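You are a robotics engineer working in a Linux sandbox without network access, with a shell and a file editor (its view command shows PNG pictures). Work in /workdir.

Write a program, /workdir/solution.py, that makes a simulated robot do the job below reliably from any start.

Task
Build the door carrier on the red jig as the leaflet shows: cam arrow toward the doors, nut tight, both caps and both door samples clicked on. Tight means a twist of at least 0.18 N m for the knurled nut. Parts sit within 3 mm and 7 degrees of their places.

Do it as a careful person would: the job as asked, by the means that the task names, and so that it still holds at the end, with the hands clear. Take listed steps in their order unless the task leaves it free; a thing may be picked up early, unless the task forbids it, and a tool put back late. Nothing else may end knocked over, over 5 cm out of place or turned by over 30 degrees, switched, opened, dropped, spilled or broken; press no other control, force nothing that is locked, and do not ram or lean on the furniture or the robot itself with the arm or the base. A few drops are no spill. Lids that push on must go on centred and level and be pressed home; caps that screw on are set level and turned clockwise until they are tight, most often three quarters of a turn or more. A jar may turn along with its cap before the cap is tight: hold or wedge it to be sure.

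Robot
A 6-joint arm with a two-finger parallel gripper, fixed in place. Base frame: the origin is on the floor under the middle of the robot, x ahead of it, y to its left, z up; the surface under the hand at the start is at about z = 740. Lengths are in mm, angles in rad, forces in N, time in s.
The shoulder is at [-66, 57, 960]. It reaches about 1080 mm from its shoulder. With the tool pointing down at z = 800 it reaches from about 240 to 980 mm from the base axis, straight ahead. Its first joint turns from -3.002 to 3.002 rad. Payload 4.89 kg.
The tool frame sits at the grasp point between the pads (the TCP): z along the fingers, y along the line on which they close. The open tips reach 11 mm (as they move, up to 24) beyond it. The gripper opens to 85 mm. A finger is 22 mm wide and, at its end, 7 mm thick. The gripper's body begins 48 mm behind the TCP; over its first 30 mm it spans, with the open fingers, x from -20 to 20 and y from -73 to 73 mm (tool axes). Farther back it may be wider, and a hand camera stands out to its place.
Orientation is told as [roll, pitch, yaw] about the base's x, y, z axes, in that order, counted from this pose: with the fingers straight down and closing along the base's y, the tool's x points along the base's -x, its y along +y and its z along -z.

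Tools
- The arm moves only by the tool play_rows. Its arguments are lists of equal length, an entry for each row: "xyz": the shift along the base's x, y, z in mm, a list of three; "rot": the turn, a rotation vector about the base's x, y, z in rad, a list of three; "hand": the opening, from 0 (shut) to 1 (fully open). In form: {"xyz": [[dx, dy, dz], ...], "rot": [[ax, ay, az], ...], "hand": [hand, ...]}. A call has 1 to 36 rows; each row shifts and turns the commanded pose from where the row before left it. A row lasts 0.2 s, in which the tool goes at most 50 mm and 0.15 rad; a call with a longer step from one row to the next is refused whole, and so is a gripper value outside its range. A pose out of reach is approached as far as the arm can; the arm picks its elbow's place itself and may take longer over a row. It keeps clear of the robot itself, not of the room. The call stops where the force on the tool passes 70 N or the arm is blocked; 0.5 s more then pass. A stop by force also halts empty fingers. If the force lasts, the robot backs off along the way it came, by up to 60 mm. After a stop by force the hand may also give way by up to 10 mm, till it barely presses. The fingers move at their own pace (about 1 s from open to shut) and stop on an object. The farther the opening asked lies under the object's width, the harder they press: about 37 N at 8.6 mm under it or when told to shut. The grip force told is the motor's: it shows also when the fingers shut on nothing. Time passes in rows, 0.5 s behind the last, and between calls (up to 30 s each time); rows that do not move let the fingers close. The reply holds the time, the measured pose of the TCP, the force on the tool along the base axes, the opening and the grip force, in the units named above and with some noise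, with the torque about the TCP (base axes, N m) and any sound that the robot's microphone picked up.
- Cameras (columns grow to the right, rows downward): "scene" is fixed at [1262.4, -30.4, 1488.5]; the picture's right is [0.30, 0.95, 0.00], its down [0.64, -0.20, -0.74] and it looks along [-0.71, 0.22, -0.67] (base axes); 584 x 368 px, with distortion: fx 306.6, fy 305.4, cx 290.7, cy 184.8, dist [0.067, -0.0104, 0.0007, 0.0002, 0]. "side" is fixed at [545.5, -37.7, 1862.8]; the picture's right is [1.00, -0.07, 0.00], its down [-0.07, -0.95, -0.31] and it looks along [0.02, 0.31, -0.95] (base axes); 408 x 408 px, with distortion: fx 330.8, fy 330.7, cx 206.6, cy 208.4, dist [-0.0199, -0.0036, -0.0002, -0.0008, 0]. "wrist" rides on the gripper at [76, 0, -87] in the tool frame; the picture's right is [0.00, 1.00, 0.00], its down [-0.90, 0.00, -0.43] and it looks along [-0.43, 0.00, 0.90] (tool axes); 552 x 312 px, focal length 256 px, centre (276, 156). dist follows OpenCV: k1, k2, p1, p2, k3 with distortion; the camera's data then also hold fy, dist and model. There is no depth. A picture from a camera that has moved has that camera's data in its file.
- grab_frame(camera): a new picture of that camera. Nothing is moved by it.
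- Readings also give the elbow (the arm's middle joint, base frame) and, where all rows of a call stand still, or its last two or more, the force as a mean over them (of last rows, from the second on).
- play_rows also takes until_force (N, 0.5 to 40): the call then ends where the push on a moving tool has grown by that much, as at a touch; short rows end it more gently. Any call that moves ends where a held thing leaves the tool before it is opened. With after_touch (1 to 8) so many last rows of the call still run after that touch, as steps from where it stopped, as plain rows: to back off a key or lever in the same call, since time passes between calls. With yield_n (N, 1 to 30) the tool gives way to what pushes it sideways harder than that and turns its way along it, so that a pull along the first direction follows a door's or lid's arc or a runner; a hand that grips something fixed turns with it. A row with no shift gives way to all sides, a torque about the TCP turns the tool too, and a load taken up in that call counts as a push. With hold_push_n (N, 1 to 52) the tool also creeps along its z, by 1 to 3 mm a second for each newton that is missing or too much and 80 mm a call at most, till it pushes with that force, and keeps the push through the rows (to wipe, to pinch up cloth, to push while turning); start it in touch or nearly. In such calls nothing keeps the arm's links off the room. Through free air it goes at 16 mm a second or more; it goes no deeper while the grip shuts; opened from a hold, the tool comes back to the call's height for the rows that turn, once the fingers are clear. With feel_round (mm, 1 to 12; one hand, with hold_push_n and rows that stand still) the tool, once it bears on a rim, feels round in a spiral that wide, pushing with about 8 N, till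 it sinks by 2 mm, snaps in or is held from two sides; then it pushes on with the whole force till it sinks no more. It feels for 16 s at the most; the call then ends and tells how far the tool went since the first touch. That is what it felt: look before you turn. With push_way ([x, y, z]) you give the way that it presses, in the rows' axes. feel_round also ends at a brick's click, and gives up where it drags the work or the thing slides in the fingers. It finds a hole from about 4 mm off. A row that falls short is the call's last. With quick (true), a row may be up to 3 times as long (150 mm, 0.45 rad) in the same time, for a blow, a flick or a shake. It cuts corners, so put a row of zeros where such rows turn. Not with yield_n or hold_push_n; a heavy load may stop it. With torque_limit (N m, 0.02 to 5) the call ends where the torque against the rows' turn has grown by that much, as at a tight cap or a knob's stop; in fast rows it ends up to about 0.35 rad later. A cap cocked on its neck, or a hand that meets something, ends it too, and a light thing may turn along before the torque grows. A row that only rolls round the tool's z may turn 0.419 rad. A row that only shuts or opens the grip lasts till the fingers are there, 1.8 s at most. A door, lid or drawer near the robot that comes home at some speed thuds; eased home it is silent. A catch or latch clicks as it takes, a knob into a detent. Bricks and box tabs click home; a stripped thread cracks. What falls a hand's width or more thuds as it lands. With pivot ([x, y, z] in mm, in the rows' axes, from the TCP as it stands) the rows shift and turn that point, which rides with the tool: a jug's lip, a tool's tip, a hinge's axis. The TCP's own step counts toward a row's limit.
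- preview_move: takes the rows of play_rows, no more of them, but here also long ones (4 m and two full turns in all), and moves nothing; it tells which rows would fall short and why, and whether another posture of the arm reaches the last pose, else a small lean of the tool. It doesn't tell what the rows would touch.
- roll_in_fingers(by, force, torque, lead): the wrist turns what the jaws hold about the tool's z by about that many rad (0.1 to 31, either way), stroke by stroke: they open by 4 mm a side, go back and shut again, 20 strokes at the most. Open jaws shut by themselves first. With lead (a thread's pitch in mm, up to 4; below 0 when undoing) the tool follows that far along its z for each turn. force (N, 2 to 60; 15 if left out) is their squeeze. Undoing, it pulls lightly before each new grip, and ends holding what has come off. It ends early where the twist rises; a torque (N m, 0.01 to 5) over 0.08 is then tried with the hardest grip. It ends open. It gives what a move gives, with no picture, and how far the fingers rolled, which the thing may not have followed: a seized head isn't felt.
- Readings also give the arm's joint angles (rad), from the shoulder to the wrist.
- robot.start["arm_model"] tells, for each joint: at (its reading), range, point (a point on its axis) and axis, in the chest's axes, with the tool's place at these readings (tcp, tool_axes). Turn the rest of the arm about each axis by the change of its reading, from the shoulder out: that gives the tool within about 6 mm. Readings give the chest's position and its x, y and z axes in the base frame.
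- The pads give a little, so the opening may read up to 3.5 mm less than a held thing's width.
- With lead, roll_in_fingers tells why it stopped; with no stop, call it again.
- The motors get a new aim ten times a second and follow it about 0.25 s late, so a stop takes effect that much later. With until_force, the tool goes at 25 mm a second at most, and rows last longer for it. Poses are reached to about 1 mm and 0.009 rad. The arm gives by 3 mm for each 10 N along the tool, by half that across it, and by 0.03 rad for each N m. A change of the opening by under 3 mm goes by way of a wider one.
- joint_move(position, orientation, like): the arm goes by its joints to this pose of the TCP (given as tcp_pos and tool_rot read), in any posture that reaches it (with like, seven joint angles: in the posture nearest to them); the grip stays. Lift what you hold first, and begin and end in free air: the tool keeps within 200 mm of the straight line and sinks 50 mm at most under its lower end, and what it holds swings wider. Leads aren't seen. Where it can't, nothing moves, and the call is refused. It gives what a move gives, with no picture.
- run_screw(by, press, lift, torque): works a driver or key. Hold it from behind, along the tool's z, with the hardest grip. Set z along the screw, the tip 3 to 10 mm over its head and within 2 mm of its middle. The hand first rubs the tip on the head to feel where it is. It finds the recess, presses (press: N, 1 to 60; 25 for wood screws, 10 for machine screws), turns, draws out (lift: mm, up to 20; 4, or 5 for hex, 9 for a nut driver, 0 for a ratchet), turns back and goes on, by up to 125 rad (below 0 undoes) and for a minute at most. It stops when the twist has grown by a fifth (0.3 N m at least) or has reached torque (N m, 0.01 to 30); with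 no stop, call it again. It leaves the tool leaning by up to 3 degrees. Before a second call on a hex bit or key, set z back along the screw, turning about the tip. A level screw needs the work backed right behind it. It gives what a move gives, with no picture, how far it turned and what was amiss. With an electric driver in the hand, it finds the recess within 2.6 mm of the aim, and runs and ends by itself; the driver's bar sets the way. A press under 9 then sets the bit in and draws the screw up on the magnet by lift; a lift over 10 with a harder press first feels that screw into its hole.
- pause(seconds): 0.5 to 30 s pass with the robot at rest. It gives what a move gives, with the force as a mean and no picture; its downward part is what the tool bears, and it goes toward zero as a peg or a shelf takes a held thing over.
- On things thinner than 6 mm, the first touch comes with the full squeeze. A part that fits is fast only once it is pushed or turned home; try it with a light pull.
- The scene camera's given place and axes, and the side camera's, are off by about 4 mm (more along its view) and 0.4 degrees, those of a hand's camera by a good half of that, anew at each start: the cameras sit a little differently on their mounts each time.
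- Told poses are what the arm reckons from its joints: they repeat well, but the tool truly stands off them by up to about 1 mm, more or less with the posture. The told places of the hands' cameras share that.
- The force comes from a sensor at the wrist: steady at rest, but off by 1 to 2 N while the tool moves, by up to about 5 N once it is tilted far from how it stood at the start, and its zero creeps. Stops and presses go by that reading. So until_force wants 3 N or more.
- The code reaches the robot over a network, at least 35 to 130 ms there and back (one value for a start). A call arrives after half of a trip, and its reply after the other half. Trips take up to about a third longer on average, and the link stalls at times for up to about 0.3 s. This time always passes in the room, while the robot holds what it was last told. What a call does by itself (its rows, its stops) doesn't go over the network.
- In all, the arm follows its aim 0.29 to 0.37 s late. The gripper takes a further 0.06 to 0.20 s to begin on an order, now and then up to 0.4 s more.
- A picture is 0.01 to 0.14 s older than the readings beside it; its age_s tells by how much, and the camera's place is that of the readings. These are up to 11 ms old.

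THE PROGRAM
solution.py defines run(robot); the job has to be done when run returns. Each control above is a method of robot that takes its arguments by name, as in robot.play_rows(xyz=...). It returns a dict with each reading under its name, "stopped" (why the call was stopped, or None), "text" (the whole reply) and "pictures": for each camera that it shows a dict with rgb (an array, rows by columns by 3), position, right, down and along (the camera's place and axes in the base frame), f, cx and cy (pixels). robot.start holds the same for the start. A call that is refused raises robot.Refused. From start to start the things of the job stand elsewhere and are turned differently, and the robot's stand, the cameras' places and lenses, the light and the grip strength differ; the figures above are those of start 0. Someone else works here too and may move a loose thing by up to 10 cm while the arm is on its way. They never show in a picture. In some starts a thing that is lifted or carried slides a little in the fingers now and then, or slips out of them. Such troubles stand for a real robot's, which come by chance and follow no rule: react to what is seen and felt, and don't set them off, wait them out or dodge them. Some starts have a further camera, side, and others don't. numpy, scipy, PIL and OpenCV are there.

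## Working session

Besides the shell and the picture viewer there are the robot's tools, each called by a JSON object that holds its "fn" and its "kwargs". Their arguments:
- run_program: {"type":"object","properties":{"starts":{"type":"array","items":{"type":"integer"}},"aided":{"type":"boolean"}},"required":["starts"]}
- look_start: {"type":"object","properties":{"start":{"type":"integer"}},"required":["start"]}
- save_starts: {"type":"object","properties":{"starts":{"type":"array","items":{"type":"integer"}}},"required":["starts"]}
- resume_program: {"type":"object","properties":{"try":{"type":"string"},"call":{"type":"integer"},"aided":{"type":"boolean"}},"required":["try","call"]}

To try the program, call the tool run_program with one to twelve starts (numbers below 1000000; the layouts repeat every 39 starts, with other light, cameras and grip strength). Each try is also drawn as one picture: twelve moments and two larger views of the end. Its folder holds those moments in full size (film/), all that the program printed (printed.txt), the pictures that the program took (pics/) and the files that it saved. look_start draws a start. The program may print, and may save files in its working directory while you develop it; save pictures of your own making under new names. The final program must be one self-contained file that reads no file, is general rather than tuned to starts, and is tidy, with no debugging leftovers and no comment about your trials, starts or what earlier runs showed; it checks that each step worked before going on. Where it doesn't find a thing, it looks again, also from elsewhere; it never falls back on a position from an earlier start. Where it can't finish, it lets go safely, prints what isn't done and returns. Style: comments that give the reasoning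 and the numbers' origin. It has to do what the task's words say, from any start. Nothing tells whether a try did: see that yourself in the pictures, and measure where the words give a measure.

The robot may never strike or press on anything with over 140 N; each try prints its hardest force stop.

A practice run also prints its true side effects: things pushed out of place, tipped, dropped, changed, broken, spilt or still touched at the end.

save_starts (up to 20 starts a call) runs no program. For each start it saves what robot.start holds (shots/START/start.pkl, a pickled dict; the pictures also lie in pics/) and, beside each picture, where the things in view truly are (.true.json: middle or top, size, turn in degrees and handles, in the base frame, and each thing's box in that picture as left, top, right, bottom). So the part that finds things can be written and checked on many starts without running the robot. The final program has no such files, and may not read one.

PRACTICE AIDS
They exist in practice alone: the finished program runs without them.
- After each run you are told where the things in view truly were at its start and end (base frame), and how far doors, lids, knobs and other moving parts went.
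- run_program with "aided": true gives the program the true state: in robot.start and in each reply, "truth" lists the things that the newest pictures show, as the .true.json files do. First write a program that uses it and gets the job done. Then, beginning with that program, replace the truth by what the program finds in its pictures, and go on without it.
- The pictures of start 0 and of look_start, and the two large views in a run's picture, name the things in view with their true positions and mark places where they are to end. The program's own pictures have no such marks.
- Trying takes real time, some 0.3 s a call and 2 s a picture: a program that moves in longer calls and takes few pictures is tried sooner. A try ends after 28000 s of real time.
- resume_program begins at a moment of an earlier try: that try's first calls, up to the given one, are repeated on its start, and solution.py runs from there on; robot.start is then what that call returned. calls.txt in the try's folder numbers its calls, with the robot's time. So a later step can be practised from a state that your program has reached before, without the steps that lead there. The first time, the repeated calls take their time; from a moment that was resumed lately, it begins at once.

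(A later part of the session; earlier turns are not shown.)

{"fn": "run_program", "kwargs": {"starts": [0,2,3,4,5,10,13,16,19,27,34,37], "aided": true}}

```text
start 0: the program ran to its end; ended at 95 s after 52 calls; force stops 0; side effects: none; picture: runs/011_start0/film.png
truly, at the start (base frame, mm): carrier jig middle [587.0, 389.0, 809.0], turned -45.0 degrees; carrier arm middle [337.0, 492.0, 791.0], turned -134.0 degrees; damper middle [247.0, 524.0, 761.0], turned 36.0 degrees; pivot bush middle [221.0, 778.0, 744.0], turned -43.0 degrees; left door holder middle [180.0, 552.0, 765.0], turned 136.0 degrees; carrier arm middle [685.0, 147.0, 791.0], turned -135.0 degrees; damper middle [847.0, 25.0, 760.0], turned 112.0 degrees; pivot bush middle [880.0, 324.0, 744.0], turned 163.0 degrees; right door holder middle [746.0, -10.0, 765.0], turned 135.0 degrees; cam middle [479.0, 639.0, 757.0], turned -81.0 degrees; pivot cap middle [289.0, 573.0, 759.0], turned 97.0 degrees; door sample middle [335.0, 679.0, 802.0], turned -134.0 degrees; pivot cap middle [523.0, 162.0, 747.0], turned -51.0 degrees; door sample middle [872.0, 147.0, 802.0], turned 45.0 degrees; knurled nut middle [933.0, 75.0, 747.0], turned 121.0 degrees; parts board middle [306.0, 574.0, 762.0], turned -44.0 degrees
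truly, at the end (base frame, mm): carrier jig middle [587.0, 389.0, 809.0], turned -45.0 degrees; carrier arm middle [337.0, 492.0, 791.0], turned -134.0 degrees; damper middle [247.0, 524.0, 761.0], turned 36.0 degrees; pivot bush middle [221.0, 778.0, 744.0], turned -43.0 degrees; left door holder middle [180.0, 552.0, 765.0], turned 136.0 degrees; carrier arm middle [685.0, 147.0, 791.0], turned -135.0 degrees; damper middle [847.0, 25.0, 760.0], turned 112.0 degrees; pivot bush middle [880.0, 324.0, 744.0], turned 163.0 degrees; right door holder middle [746.0, -10.0, 765.0], turned 135.0 degrees; cam middle [479.0, 639.0, 757.0], turned -81.0 degrees; pivot cap middle [289.0, 573.0, 759.0], turned 97.0 degrees; door sample middle [335.0, 679.0, 802.0], turned -134.0 degrees; pivot cap middle [523.0, 162.0, 747.0], turned -51.0 degrees; door sample middle [872.0, 147.0, 802.0], turned 45.0 degrees; knurled nut middle [933.0, 75.0, 747.0], turned 121.0 degrees; parts board middle [767.0, 117.0, 762.0], turned -45.0 degrees
cpu 3.8163781579999996

start 2: the program ran to its end; ended at 80 s after 46 calls; force stops 0; side effects: none; picture: runs/011_start2/film.png
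truly, at the start (base frame, mm): carrier jig middle [626.0, 463.0, 809.0], turned -134.0 degrees; carrier arm middle [381.0, 593.0, 791.0], turned -135.0 degrees; pivot bush middle [400.0, 551.0, 751.0], turned -147.0 degrees; left door holder middle [224.0, 654.0, 765.0], turned 135.0 degrees; carrier arm middle [720.0, 253.0, 791.0], turned -135.0 degrees; damper middle [731.0, 337.0, 749.0], turned 40.0 degrees; pivot bush middle [665.0, 257.0, 751.0], turned 29.0 degrees; right door holder middle [782.0, 97.0, 765.0], turned 135.0 degrees; cam middle [519.0, 727.0, 758.0], turned 62.0 degrees; pivot cap middle [358.0, 496.0, 747.0], turned 47.0 degrees; door sample middle [380.0, 780.0, 802.0], turned -135.0 degrees; pivot cap middle [894.0, 72.0, 747.0], turned -95.0 degrees; door sample middle [907.0, 253.0, 802.0], turned 45.0 degrees; knurled nut middle [840.0, 433.0, 754.0], turned -141.0 degrees; parts board middle [803.0, 223.0, 762.0], turned -45.0 degrees
truly, at the end (base frame, mm): carrier jig middle [626.0, 463.0, 809.0], turned -134.0 degrees; carrier arm middle [381.0, 593.0, 791.0], turned -135.0 degrees; damper middle [271.0, 825.0, 749.0], turned 91.0 degrees; pivot bush middle [400.0, 551.0, 751.0], turned -147.0 degrees; left door holder middle [224.0, 654.0, 765.0], turned 135.0 degrees; carrier arm middle [720.0, 253.0, 791.0], turned -135.0 degrees; damper middle [731.0, 337.0, 749.0], turned 40.0 degrees; pivot bush middle [665.0, 257.0, 751.0], turned 29.0 degrees; right door holder middle [782.0, 97.0, 765.0], turned 135.0 degrees; cam middle [519.0, 727.0, 758.0], turned 62.0 degrees; pivot cap middle [358.0, 496.0, 747.0], turned 47.0 degrees; door sample middle [380.0, 780.0, 802.0], turned -135.0 degrees; pivot cap middle [894.0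, 72.0, 747.0], turned -95.0 degrees; door sample middle [907.0, 253.0, 802.0], turned 45.0 degrees; knurled nut middle [840.0, 433.0, 754.0], turned -141.0 degrees; parts board middle [803.0, 223.0, 762.0], turned -45.0 degrees
cpu 4.047101292000001

start 3: the program ran to its end; ended at 88 s after 51 calls; force stops 0; side effects: none; picture: runs/011_start3/film.png
truly, at the start (base frame, mm): carrier jig middle [552.0, 425.0, 809.0], turned -45.0 degrees; carrier arm middle [265.0, 536.0, 791.0], turned -134.0 degrees; damper middle [398.0, 674.0, 761.0], turned 22.0 degrees; pivot bush middle [307.0, 652.0, 756.0], turned 26.0 degrees; left door holder middle [107.0, 595.0, 765.0], turned 136.0 degrees; carrier arm middle [649.0, 183.0, 791.0], turned -135.0 degrees; damper middle [475.0, 148.0, 749.0], turned 129.0 degrees; pivot bush middle [826.0, 8.0, 744.0], turned 151.0 degrees; right door holder middle [711.0, 26.0, 765.0], turned 135.0 degrees; cam middle [518.0, 792.0, 746.0], turned -104.0 degrees; pivot cap middle [238.0, 379.0, 747.0], turned -1.0 degrees; door sample middle [261.0, 723.0, 802.0], turned -134.0 degrees; pivot cap middle [899.0, 109.0, 747.0], turned 63.0 degrees; door sample middle [836.0, 182.0, 802.0], turned 45.0 degrees; knurled nut middle [767.0, 357.0, 755.0], turned -71.0 degrees; parts board middle [732.0, 152.0, 762.0], turned -45.0 degrees
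truly, at the end (base frame, mm): carrier jig middle [552.0, 425.0, 809.0], turned -45.0 degrees; carrier arm middle [265.0, 536.0, 791.0], turned -134.0 degrees; damper middle [398.0, 674.0, 761.0], turned 22.0 degrees; pivot bush middle [307.0, 652.0, 756.0], turned 26.0 degrees; left door holder middle [107.0, 595.0, 765.0], turned 136.0 degrees; carrier arm middle [649.0, 183.0, 791.0], turned -135.0 degrees; damper middle [475.0, 148.0, 749.0], turned 129.0 degrees; pivot bush middle [826.0, 8.0, 744.0], turned 151.0 degrees; right door holder middle [711.0, 26.0, 765.0], turned 135.0 degrees; cam middle [518.0, 792.0, 746.0], turned -104.0 degrees; pivot cap middle [238.0, 379.0, 747.0], turned -1.0 degrees; door sample middle [261.0, 723.0, 802.0], turned -134.0 degrees; pivot cap middle [899.0, 109.0, 747.0], turned 63.0 degrees; door sample middle [836.0, 182.0, 802.0], turned 45.0 degrees; knurled nut middle [767.0, 357.0, 755.0], turned -71.0 degrees; parts board middle [732.0, 152.0, 762.0], turned -45.0 degrees
cpu 3.6732209040000003

start 4: the program ran to its end; ended at 119 s after 56 calls; force stops 0; side effects: none; picture: runs/011_start4/film.png
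truly, at the start (base frame, mm): carrier jig middle [574.0, 401.0, 809.0], turned 47.0 degrees; carrier arm middle [377.0, 521.0, 791.0], turned -140.0 degrees; damper middle [324.0, 548.0, 761.0], turned -171.0 degrees; pivot bush middle [492.0, 574.0, 756.0], turned 22.0 degrees; left door holder middle [226.0, 597.0, 765.0], turned 130.0 degrees; carrier arm middle [723.0, 176.0, 791.0], turned -133.0 degrees; damper middle [722.0, 276.0, 749.0], turned 14.0 degrees; pivot bush middle [715.0, 23.0, 756.0], turned -72.0 degrees; right door holder middle [789.0, 22.0, 765.0], turned 137.0 degrees; cam middle [530.0, 663.0, 755.0], turned -164.0 degrees; pivot cap middle [211.0, 704.0, 747.0], turned -138.0 degrees; door sample middle [394.0, 707.0, 802.0], turned -140.0 degrees; pivot cap middle [950.0, 292.0, 747.0], turned 28.0 degrees; door sample middle [910.0, 182.0, 802.0], turned 47.0 degrees; knurled nut middle [910.0, 330.0, 747.0], turned 132.0 degrees; parts board middle [354.0, 606.0, 762.0], turned -50.0 degrees
truly, at the end (base frame, mm): carrier jig middle [490.0, 387.0, 809.0], turned 46.0 degrees; carrier arm middle [377.0, 521.0, 791.0], turned -140.0 degrees; pivot bush middle [492.0, 574.0, 756.0], turned 22.0 degrees; left door holder middle [226.0, 597.0, 765.0], turned 130.0 degrees; carrier arm middle [723.0, 176.0, 791.0], turned -133.0 degrees; damper middle [722.0, 276.0, 749.0], turned 14.0 degrees; pivot bush middle [715.0, 23.0, 756.0], turned -72.0 degrees; right door holder middle [789.0, 22.0, 765.0], turned 137.0 degrees; cam middle [530.0, 663.0, 755.0], turned -164.0 degrees; pivot cap middle [211.0, 704.0, 747.0], turned -138.0 degrees; door sample middle [394.0, 707.0, 802.0], turned -140.0 degrees; pivot cap middle [950.0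, 292.0, 747.0], turned 28.0 degrees; door sample middle [910.0, 182.0, 802.0], turned 47.0 degrees; knurled nut middle [910.0, 330.0, 747.0], turned 132.0 degrees; parts board middle [806.0, 148.0, 762.0], turned -43.0 degrees; leaflet middle [809.0, 639.0, 873.0], turned -51.0 degrees
cpu 4.345784256

start 5: the program ran to its end; ended at 104 s after 54 calls; force stops 0; side effects: none; picture: runs/011_start5/film.png
truly, at the start (base frame, mm): carrier jig middle [459.0, 379.0, 809.0], turned -122.0 degrees; carrier arm middle [274.0, 557.0, 791.0], turned -135.0 degrees; damper middle [102.0, 720.0, 749.0], turned -57.0 degrees; pivot bush middle [259.0, 442.0, 744.0], turned -73.0 degrees; left door holder middle [117.0, 619.0, 765.0], turned 135.0 degrees; carrier arm middle [612.0, 234.0, 791.0], turned -136.0 degrees; damper middle [832.0, 110.0, 749.0], turned -65.0 degrees; pivot bush middle [600.0, 22.0, 744.0], turned 46.0 degrees; right door holder middle [671.0, 76.0, 765.0], turned 134.0 degrees; cam middle [417.0, 806.0, 746.0], turned 161.0 degrees; pivot cap middle [406.0, 586.0, 747.0], turned -26.0 degrees; door sample middle [274.0, 744.0, 802.0], turned -135.0 degrees; pivot cap middle [716.0, 340.0, 759.0], turned -26.0 degrees; door sample middle [799.0, 231.0, 802.0], turned 44.0 degrees; knurled nut middle [776.0, 35.0, 747.0], turned 114.0 degrees
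truly, at the end (base frame, mm): carrier jig middle [459.0, 379.0, 809.0], turned -122.0 degrees; carrier arm middle [274.0, 557.0, 791.0], turned -135.0 degrees; damper middle [102.0, 720.0, 749.0], turned -57.0 degrees; pivot bush middle [259.0, 442.0, 744.0], turned -73.0 degrees; left door holder middle [117.0, 619.0, 765.0], turned 135.0 degrees; carrier arm middle [612.0, 234.0, 791.0], turned -136.0 degrees; damper middle [832.0, 110.0, 749.0], turned -65.0 degrees; pivot bush middle [636.0, -21.0, 744.0], turned 47.0 degrees; right door holder middle [671.0, 76.0, 765.0], turned 134.0 degrees; cam middle [417.0, 806.0, 746.0], turned 161.0 degrees; pivot cap middle [406.0, 586.0, 747.0], turned -26.0 degrees; door sample middle [274.0, 744.0, 802.0], turned -135.0 degrees; pivot cap middle [716.0, 340.0, 759.0], turned -26.0 degrees; door sample middle [799.0, 231.0, 802.0], turned 44.0 degrees; knurled nut middle [776.0, 35.0, 747.0], turned 114.0 degrees; parts board middle [694.0, 202.0, 762.0], turned -46.0 degrees
cpu 3.735997555

start 10: the program ran to its end; ended at 92 s after 52 calls; force stops 0; side effects: none; picture: runs/011_start10/film.png
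truly, at the start (base frame, mm): carrier jig middle [579.0, 363.0, 809.0], turned 129.0 degrees; carrier arm middle [381.0, 522.0, 791.0], turned -135.0 degrees; damper middle [357.0, 559.0, 761.0], turned 48.0 degrees; pivot bush middle [337.0, 339.0, 744.0], turned 32.0 degrees; left door holder middle [224.0, 584.0, 765.0], turned 135.0 degrees; carrier arm middle [720.0, 183.0, 791.0], turned -135.0 degrees; damper middle [639.0, 40.0, 749.0], turned -46.0 degrees; pivot bush middle [931.0, 0.0, 744.0], turned -68.0 degrees; right door holder middle [782.0, 26.0, 765.0], turned 135.0 degrees; cam middle [505.0, 636.0, 758.0], turned -167.0 degrees; pivot cap middle [255.0, 720.0, 747.0], turned -56.0 degrees; door sample middle [380.0, 709.0, 802.0], turned -135.0 degrees; pivot cap middle [571.0, 129.0, 747.0], turned -116.0 degrees; door sample middle [907.0, 182.0, 802.0], turned 45.0 degrees; knurled nut middle [675.0, 517.0, 747.0], turned -157.0 degrees; parts board middle [350.0, 605.0, 762.0], turned -45.0 degrees
truly, at the end (base frame, mm): carrier jig middle [579.0, 363.0, 809.0], turned 129.0 degrees; carrier arm middle [381.0, 522.0, 791.0], turned -135.0 degrees; damper middle [357.0, 559.0, 761.0], turned 48.0 degrees; pivot bush middle [337.0, 339.0, 744.0], turned 32.0 degrees; left door holder middle [224.0, 584.0, 765.0], turned 135.0 degrees; carrier arm middle [720.0, 183.0, 791.0], turned -135.0 degrees; damper middle [639.0, 40.0, 749.0], turned -46.0 degrees; pivot bush middle [931.0, 0.0, 744.0], turned -68.0 degrees; right door holder middle [782.0, 26.0, 765.0], turned 135.0 degrees; cam middle [505.0, 636.0, 758.0], turned -167.0 degrees; pivot cap middle [255.0, 720.0, 747.0], turned -56.0 degrees; door sample middle [380.0, 709.0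, 802.0], turned -135.0 degrees; pivot cap middle [571.0, 129.0, 747.0], turned -116.0 degrees; door sample middle [907.0, 182.0, 802.0], turned 45.0 degrees; knurled nut middle [675.0, 517.0, 747.0], turned -157.0 degrees; parts board middle [803.0, 152.0, 762.0], turned -45.0 degrees
truly, parts that move: brown mailer front wall turns from 90 (shut) to 0 (open) degrees: 0 at the start, 0 to 0 on the way, 0 at the end; brown mailer left front ear turns from 90 (shut) to 0 (open) degrees: -0 at the start, -0 to -0 on the way, -0 at the end
cpu 3.318521005

start 13: the program ran to its end; ended at 89 s after 52 calls; force stops 0; side effects: none; picture: runs/011_start13/film.png
truly, at the start (base frame, mm): carrier jig middle [552.0, 425.0, 809.0], turned -45.0 degrees; carrier arm middle [310.0, 522.0, 791.0], turned -135.0 degrees; damper middle [250.0, 781.0, 747.0], turned -150.0 degrees; pivot bush middle [124.0, 662.0, 744.0], turned 108.0 degrees; left door holder middle [153.0, 584.0, 765.0], turned 135.0 degrees; carrier arm middle [649.0, 183.0, 791.0], turned -135.0 degrees; damper middle [416.0, 269.0, 749.0], turned -30.0 degrees; pivot bush middle [760.0, 355.0, 751.0], turned 57.0 degrees; right door holder middle [711.0, 26.0, 765.0], turned 135.0 degrees; cam middle [324.0, 355.0, 746.0], turned 66.0 degrees; pivot cap middle [169.0, 704.0, 747.0], turned 73.0 degrees; door sample middle [309.0, 709.0, 802.0], turned -135.0 degrees; pivot cap middle [730.0, 195.0, 759.0], turned 152.0 degrees; door sample middle [836.0, 182.0, 802.0], turned 45.0 degrees; knurled nut middle [934.0, 141.0, 747.0], turned 25.0 degrees; parts board middle [732.0, 152.0, 762.0], turned -45.0 degrees
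truly, at the end (base frame, mm): carrier jig middle [552.0, 425.0, 809.0], turned -45.0 degrees; carrier arm middle [310.0, 522.0, 791.0], turned -135.0 degrees; damper middle [250.0, 781.0, 747.0], turned -150.0 degrees; pivot bush middle [124.0, 662.0, 744.0], turned 108.0 degrees; left door holder middle [153.0, 584.0, 765.0], turned 135.0 degrees; carrier arm middle [649.0, 183.0, 791.0], turned -135.0 degrees; damper middle [416.0, 269.0, 749.0], turned -30.0 degrees; pivot bush middle [760.0, 355.0, 751.0], turned 57.0 degrees; right door holder middle [711.0, 26.0, 765.0], turned 135.0 degrees; cam middle [324.0, 355.0, 746.0], turned 66.0 degrees; pivot cap middle [169.0, 704.0, 747.0], turned 73.0 degrees; door sample middle [309.0, 709.0, 802.0], turned -135.0 degrees; pivot cap middle [730.0, 195.0, 759.0], turned 152.0 degrees; door sample middle [836.0, 182.0, 802.0], turned 45.0 degrees; knurled nut middle [934.0, 141.0, 747.0], turned 25.0 degrees; parts board middle [732.0, 152.0, 762.0], turned -45.0 degrees
cpu 3.5862755359999996

start 16: the program ran to its end; ended at 99 s after 52 calls; force stops 0; side effects: none; picture: runs/011_start16/film.png
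truly, at the start (base frame, mm): carrier jig middle [838.0, 4.0, 809.0], turned 93.0 degrees; carrier arm middle [719.0, 240.0, 791.0], turned 178.0 degrees; damper middle [592.0, 113.0, 749.0], turned -19.0 degrees; pivot bush middle [801.0, 508.0, 744.0], turned -104.0 degrees; left door holder middle [657.0, 397.0, 765.0], turned 88.0 degrees; carrier arm middle [746.0, -230.0, 791.0], turned 179.0 degrees; damper middle [623.0, -163.0, 749.0], turned 49.0 degrees; pivot bush middle [792.0, -478.0, 744.0], turned 132.0 degrees; right door holder middle [676.0, -383.0, 765.0], turned 89.0 degrees; cam middle [1021.0, 396.0, 746.0], turned -131.0 degrees; pivot cap middle [718.0, 471.0, 747.0], turned 0.0 degrees; door sample middle [855.0, 368.0, 802.0], turned 178.0 degrees; pivot cap middle [649.0, -316.0, 759.0], turned 106.0 degrees; door sample middle [876.0, -364.0, 802.0], turned -1.0 degrees; knurled nut middle [776.0, -284.0, 759.0], turned -157.0 degrees; parts board middle [758.0, 319.0, 762.0], turned -92.0 degrees
truly, at the end (base frame, mm): carrier jig middle [838.0, 4.0, 809.0], turned 93.0 degrees; carrier arm middle [719.0, 240.0, 791.0], turned 178.0 degrees; damper middle [592.0, 113.0, 749.0], turned -19.0 degrees; pivot bush middle [801.0, 508.0, 744.0], turned -104.0 degrees; left door holder middle [657.0, 397.0, 765.0], turned 88.0 degrees; carrier arm middle [746.0, -230.0, 791.0], turned 179.0 degrees; damper middle [623.0, -163.0, 749.0], turned 49.0 degrees; pivot bush middle [792.0, -478.0, 744.0], turned 132.0 degrees; right door holder middle [676.0, -383.0, 765.0], turned 89.0 degrees; cam middle [1021.0, 396.0, 746.0], turned -131.0 degrees; pivot cap middle [718.0, 471.0, 747.0], turned 0.0 degrees; door sample middle [855.0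, 368.0, 802.0], turned 178.0 degrees; pivot cap middle [649.0, -316.0, 759.0], turned 106.0 degrees; door sample middle [876.0, -364.0, 802.0], turned -1.0 degrees; knurled nut middle [776.0, -284.0, 759.0], turned -157.0 degrees; parts board middle [782.0, -310.0, 762.0], turned -91.0 degrees
cpu 3.5479229649999997

start 19: the program ran to its end; ended at 88 s after 51 calls; force stops 0; side effects: none; picture: runs/011_start19/film.png
truly, at the start (base frame, mm): carrier jig middle [623.0, 458.0, 809.0], turned -123.0 degrees; carrier arm middle [416.0, 628.0, 791.0], turned -135.0 degrees; damper middle [329.0, 864.0, 749.0], turned 79.0 degrees; pivot bush middle [438.0, 562.0, 744.0], turned -110.0 degrees; left door holder middle [259.0, 690.0, 765.0], turned 135.0 degrees; carrier arm middle [755.0, 289.0, 791.0], turned -135.0 degrees; damper middle [963.0, 157.0, 749.0], turned -36.0 degrees; pivot bush middle [865.0, 405.0, 756.0], turned -152.0 degrees; right door holder middle [817.0, 132.0, 765.0], turned 135.0 degrees; cam middle [552.0, 760.0, 758.0], turned -6.0 degrees; pivot cap middle [467.0, 898.0, 747.0], turned 172.0 degrees; door sample middle [415.0, 815.0, 802.0], turned -135.0 degrees; pivot cap middle [802.0, 401.0, 752.0], turned -136.0 degrees; door sample middle [942.0, 288.0, 802.0], turned 45.0 degrees; knurled nut middle [897.0, 459.0, 747.0], turned 147.0 degrees
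truly, at the end (base frame, mm): carrier jig middle [623.0, 458.0, 809.0], turned -123.0 degrees; carrier arm middle [416.0, 628.0, 791.0], turned -135.0 degrees; damper middle [329.0, 864.0, 749.0], turned 79.0 degrees; pivot bush middle [438.0, 562.0, 744.0], turned -110.0 degrees; left door holder middle [259.0, 690.0, 765.0], turned 135.0 degrees; carrier arm middle [755.0, 289.0, 791.0], turned -135.0 degrees; damper middle [963.0, 157.0, 749.0], turned -36.0 degrees; pivot bush middle [865.0, 405.0, 756.0], turned -152.0 degrees; right door holder middle [817.0, 132.0, 765.0], turned 135.0 degrees; cam middle [552.0, 760.0, 758.0], turned -6.0 degrees; pivot cap middle [467.0, 898.0, 747.0], turned 172.0 degrees; door sample middle [415.0, 815.0, 802.0], turned -135.0 degrees; pivot cap middle [802.0, 401.0, 752.0], turned -136.0 degrees; door sample middle [942.0, 288.0, 802.0], turned 45.0 degrees; knurled nut middle [897.0, 459.0, 747.0], turned 147.0 degrees; parts board middle [838.0, 258.0, 762.0], turned -45.0 degrees
cpu 3.708638535

start 27: the program ran to its end; ended at 84 s after 50 calls; force stops 0; side effects: none; picture: runs/011_start27/film.png
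truly, at the start (base frame, mm): carrier jig middle [622.0, 425.0, 809.0], turned -45.0 degrees; carrier arm middle [350.0, 520.0, 791.0], turned -135.0 degrees; damper middle [418.0, 307.0, 749.0], turned -43.0 degrees; pivot bush middle [240.0, 539.0, 756.0], turned -69.0 degrees; left door holder middle [193.0, 581.0, 765.0], turned 135.0 degrees; carrier arm middle [720.0, 183.0, 791.0], turned -135.0 degrees; damper middle [874.0, 361.0, 747.0], turned 123.0 degrees; pivot bush middle [931.0, 106.0, 751.0], turned -25.0 degrees; right door holder middle [782.0, 26.0, 765.0], turned 135.0 degrees; cam middle [581.0, 790.0, 746.0], turned 152.0 degrees; pivot cap middle [464.0, 558.0, 750.0], turned 40.0 degrees; door sample middle [349.0, 707.0, 802.0], turned -135.0 degrees; pivot cap middle [944.0, 63.0, 747.0], turned 135.0 degrees; door sample middle [907.0, 182.0, 802.0], turned 45.0 degrees; knurled nut middle [804.0, 151.0, 759.0], turned -122.0 degrees; parts board middle [803.0, 152.0, 762.0], turned -45.0 degrees
truly, at the end (base frame, mm): carrier jig middle [622.0, 425.0, 809.0], turned -45.0 degrees; carrier arm middle [350.0, 520.0, 791.0], turned -135.0 degrees; damper middle [418.0, 307.0, 749.0], turned -43.0 degrees; pivot bush middle [240.0, 539.0, 756.0], turned -69.0 degrees; left door holder middle [193.0, 581.0, 765.0], turned 135.0 degrees; carrier arm middle [720.0, 183.0, 791.0], turned -135.0 degrees; damper middle [874.0, 361.0, 747.0], turned 123.0 degrees; pivot bush middle [931.0, 106.0, 751.0], turned -25.0 degrees; right door holder middle [782.0, 26.0, 765.0], turned 135.0 degrees; cam middle [581.0, 790.0, 746.0], turned 152.0 degrees; pivot cap middle [464.0, 558.0, 750.0], turned 40.0 degrees; door sample middle [349.0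, 707.0, 802.0], turned -135.0 degrees; pivot cap middle [944.0, 63.0, 747.0], turned 135.0 degrees; door sample middle [907.0, 182.0, 802.0], turned 45.0 degrees; knurled nut middle [804.0, 151.0, 759.0], turned -122.0 degrees; parts board middle [803.0, 152.0, 762.0], turned -45.0 degrees
cpu 3.9398731919999994

start 34: the program ran to its end; ended at 109 s after 53 calls; force stops 0; side effects: none; picture: runs/011_start34/film.png
truly, at the start (base frame, mm): carrier jig middle [743.0, 543.0, 809.0], turned 137.0 degrees; carrier arm middle [489.0, 657.0, 791.0], turned -143.0 degrees; damper middle [339.0, 545.0, 749.0], turned -62.0 degrees; pivot bush middle [605.0, 696.0, 752.0], turned 99.0 degrees; left door holder middle [341.0, 739.0, 765.0], turned 127.0 degrees; carrier arm middle [824.0, 297.0, 791.0], turned -135.0 degrees; damper middle [586.0, 300.0, 749.0], turned -69.0 degrees; pivot bush middle [922.0, 215.0, 756.0], turned 139.0 degrees; right door holder middle [885.0, 140.0, 765.0], turned 135.0 degrees; cam middle [645.0, 832.0, 752.0], turned -53.0 degrees; pivot cap middle [272.0, 623.0, 747.0], turned -153.0 degrees; door sample middle [513.0, 842.0, 802.0], turned -143.0 degrees; pivot cap middle [839.0, 46.0, 747.0], turned -22.0 degrees; door sample middle [1011.0, 296.0, 802.0], turned 45.0 degrees; knurled nut middle [939.0, 85.0, 747.0], turned 170.0 degrees
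truly, at the end (base frame, mm): carrier jig middle [743.0, 543.0, 809.0], turned 137.0 degrees; carrier arm middle [489.0, 657.0, 791.0], turned -143.0 degrees; damper middle [339.0, 545.0, 749.0], turned -62.0 degrees; pivot bush middle [605.0, 696.0, 752.0], turned 99.0 degrees; left door holder middle [341.0, 739.0, 765.0], turned 127.0 degrees; carrier arm middle [824.0, 297.0, 791.0], turned -135.0 degrees; damper middle [586.0, 300.0, 749.0], turned -69.0 degrees; pivot bush middle [922.0, 215.0, 756.0], turned 139.0 degrees; right door holder middle [885.0, 140.0, 765.0], turned 135.0 degrees; cam middle [645.0, 832.0, 752.0], turned -53.0 degrees; pivot cap middle [272.0, 623.0, 747.0], turned -153.0 degrees; door sample middle [513.0, 842.0, 802.0], turned -143.0 degrees; pivot cap middle [839.0, 46.0, 747.0], turned -22.0 degrees; door sample middle [1011.0, 296.0, 802.0], turned 45.0 degrees; knurled nut middle [939.0, 85.0, 747.0], turned 170.0 degrees; parts board middle [906.0, 266.0, 762.0], turned -45.0 degrees
cpu 4.078894053

start 37: the program ran to its end; ended at 90 s after 51 calls; force stops 0; side effects: none; picture: runs/011_start37/film.png
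truly, at the start (base frame, mm): carrier jig middle [552.0, 495.0, 809.0], turned -45.0 degrees; carrier arm middle [310.0, 593.0, 791.0], turned -135.0 degrees; damper middle [209.0, 790.0, 749.0], turned -116.0 degrees; pivot bush middle [109.0, 725.0, 744.0], turned -37.0 degrees; left door holder middle [153.0, 654.0, 765.0], turned 135.0 degrees; carrier arm middle [649.0, 253.0, 791.0], turned -135.0 degrees; damper middle [423.0, 370.0, 749.0], turned 167.0 degrees; pivot bush middle [611.0, 281.0, 753.0], turned -137.0 degrees; right door holder middle [711.0, 97.0, 765.0], turned 135.0 degrees; cam middle [188.0, 579.0, 758.0], turned -158.0 degrees; pivot cap middle [324.0, 532.0, 750.0], turned -139.0 degrees; door sample middle [309.0, 780.0, 802.0], turned -135.0 degrees; pivot cap middle [517.0, 166.0, 747.0], turned -15.0 degrees; door sample middle [836.0, 253.0, 802.0], turned 45.0 degrees; knurled nut middle [836.0, 110.0, 747.0], turned 113.0 degrees; parts board middle [279.0, 675.0, 762.0], turned -45.0 degrees
truly, at the end (base frame, mm): carrier jig middle [552.0, 495.0, 809.0], turned -45.0 degrees; carrier arm middle [310.0, 593.0, 791.0], turned -135.0 degrees; damper middle [209.0, 790.0, 749.0], turned -116.0 degrees; pivot bush middle [109.0, 725.0, 744.0], turned -37.0 degrees; left door holder middle [153.0, 654.0, 765.0], turned 135.0 degrees; carrier arm middle [649.0, 253.0, 791.0], turned -135.0 degrees; damper middle [423.0, 370.0, 749.0], turned 167.0 degrees; pivot bush middle [611.0, 281.0, 753.0], turned -137.0 degrees; right door holder middle [711.0, 97.0, 765.0], turned 135.0 degrees; cam middle [188.0, 579.0, 758.0], turned -158.0 degrees; pivot cap middle [324.0, 532.0, 750.0], turned -139.0 degrees; door sample middle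 [309.0, 780.0, 802.0], turned -135.0 degrees; pivot cap middle [517.0, 166.0, 747.0], turned -15.0 degrees; door sample middle [836.0, 253.0, 802.0], turned 45.0 degrees; knurled nut middle [836.0, 110.0, 747.0], turned 113.0 degrees; parts board middle [732.0, 223.0, 762.0], turned -45.0 degrees
cpu 3.607042012
```

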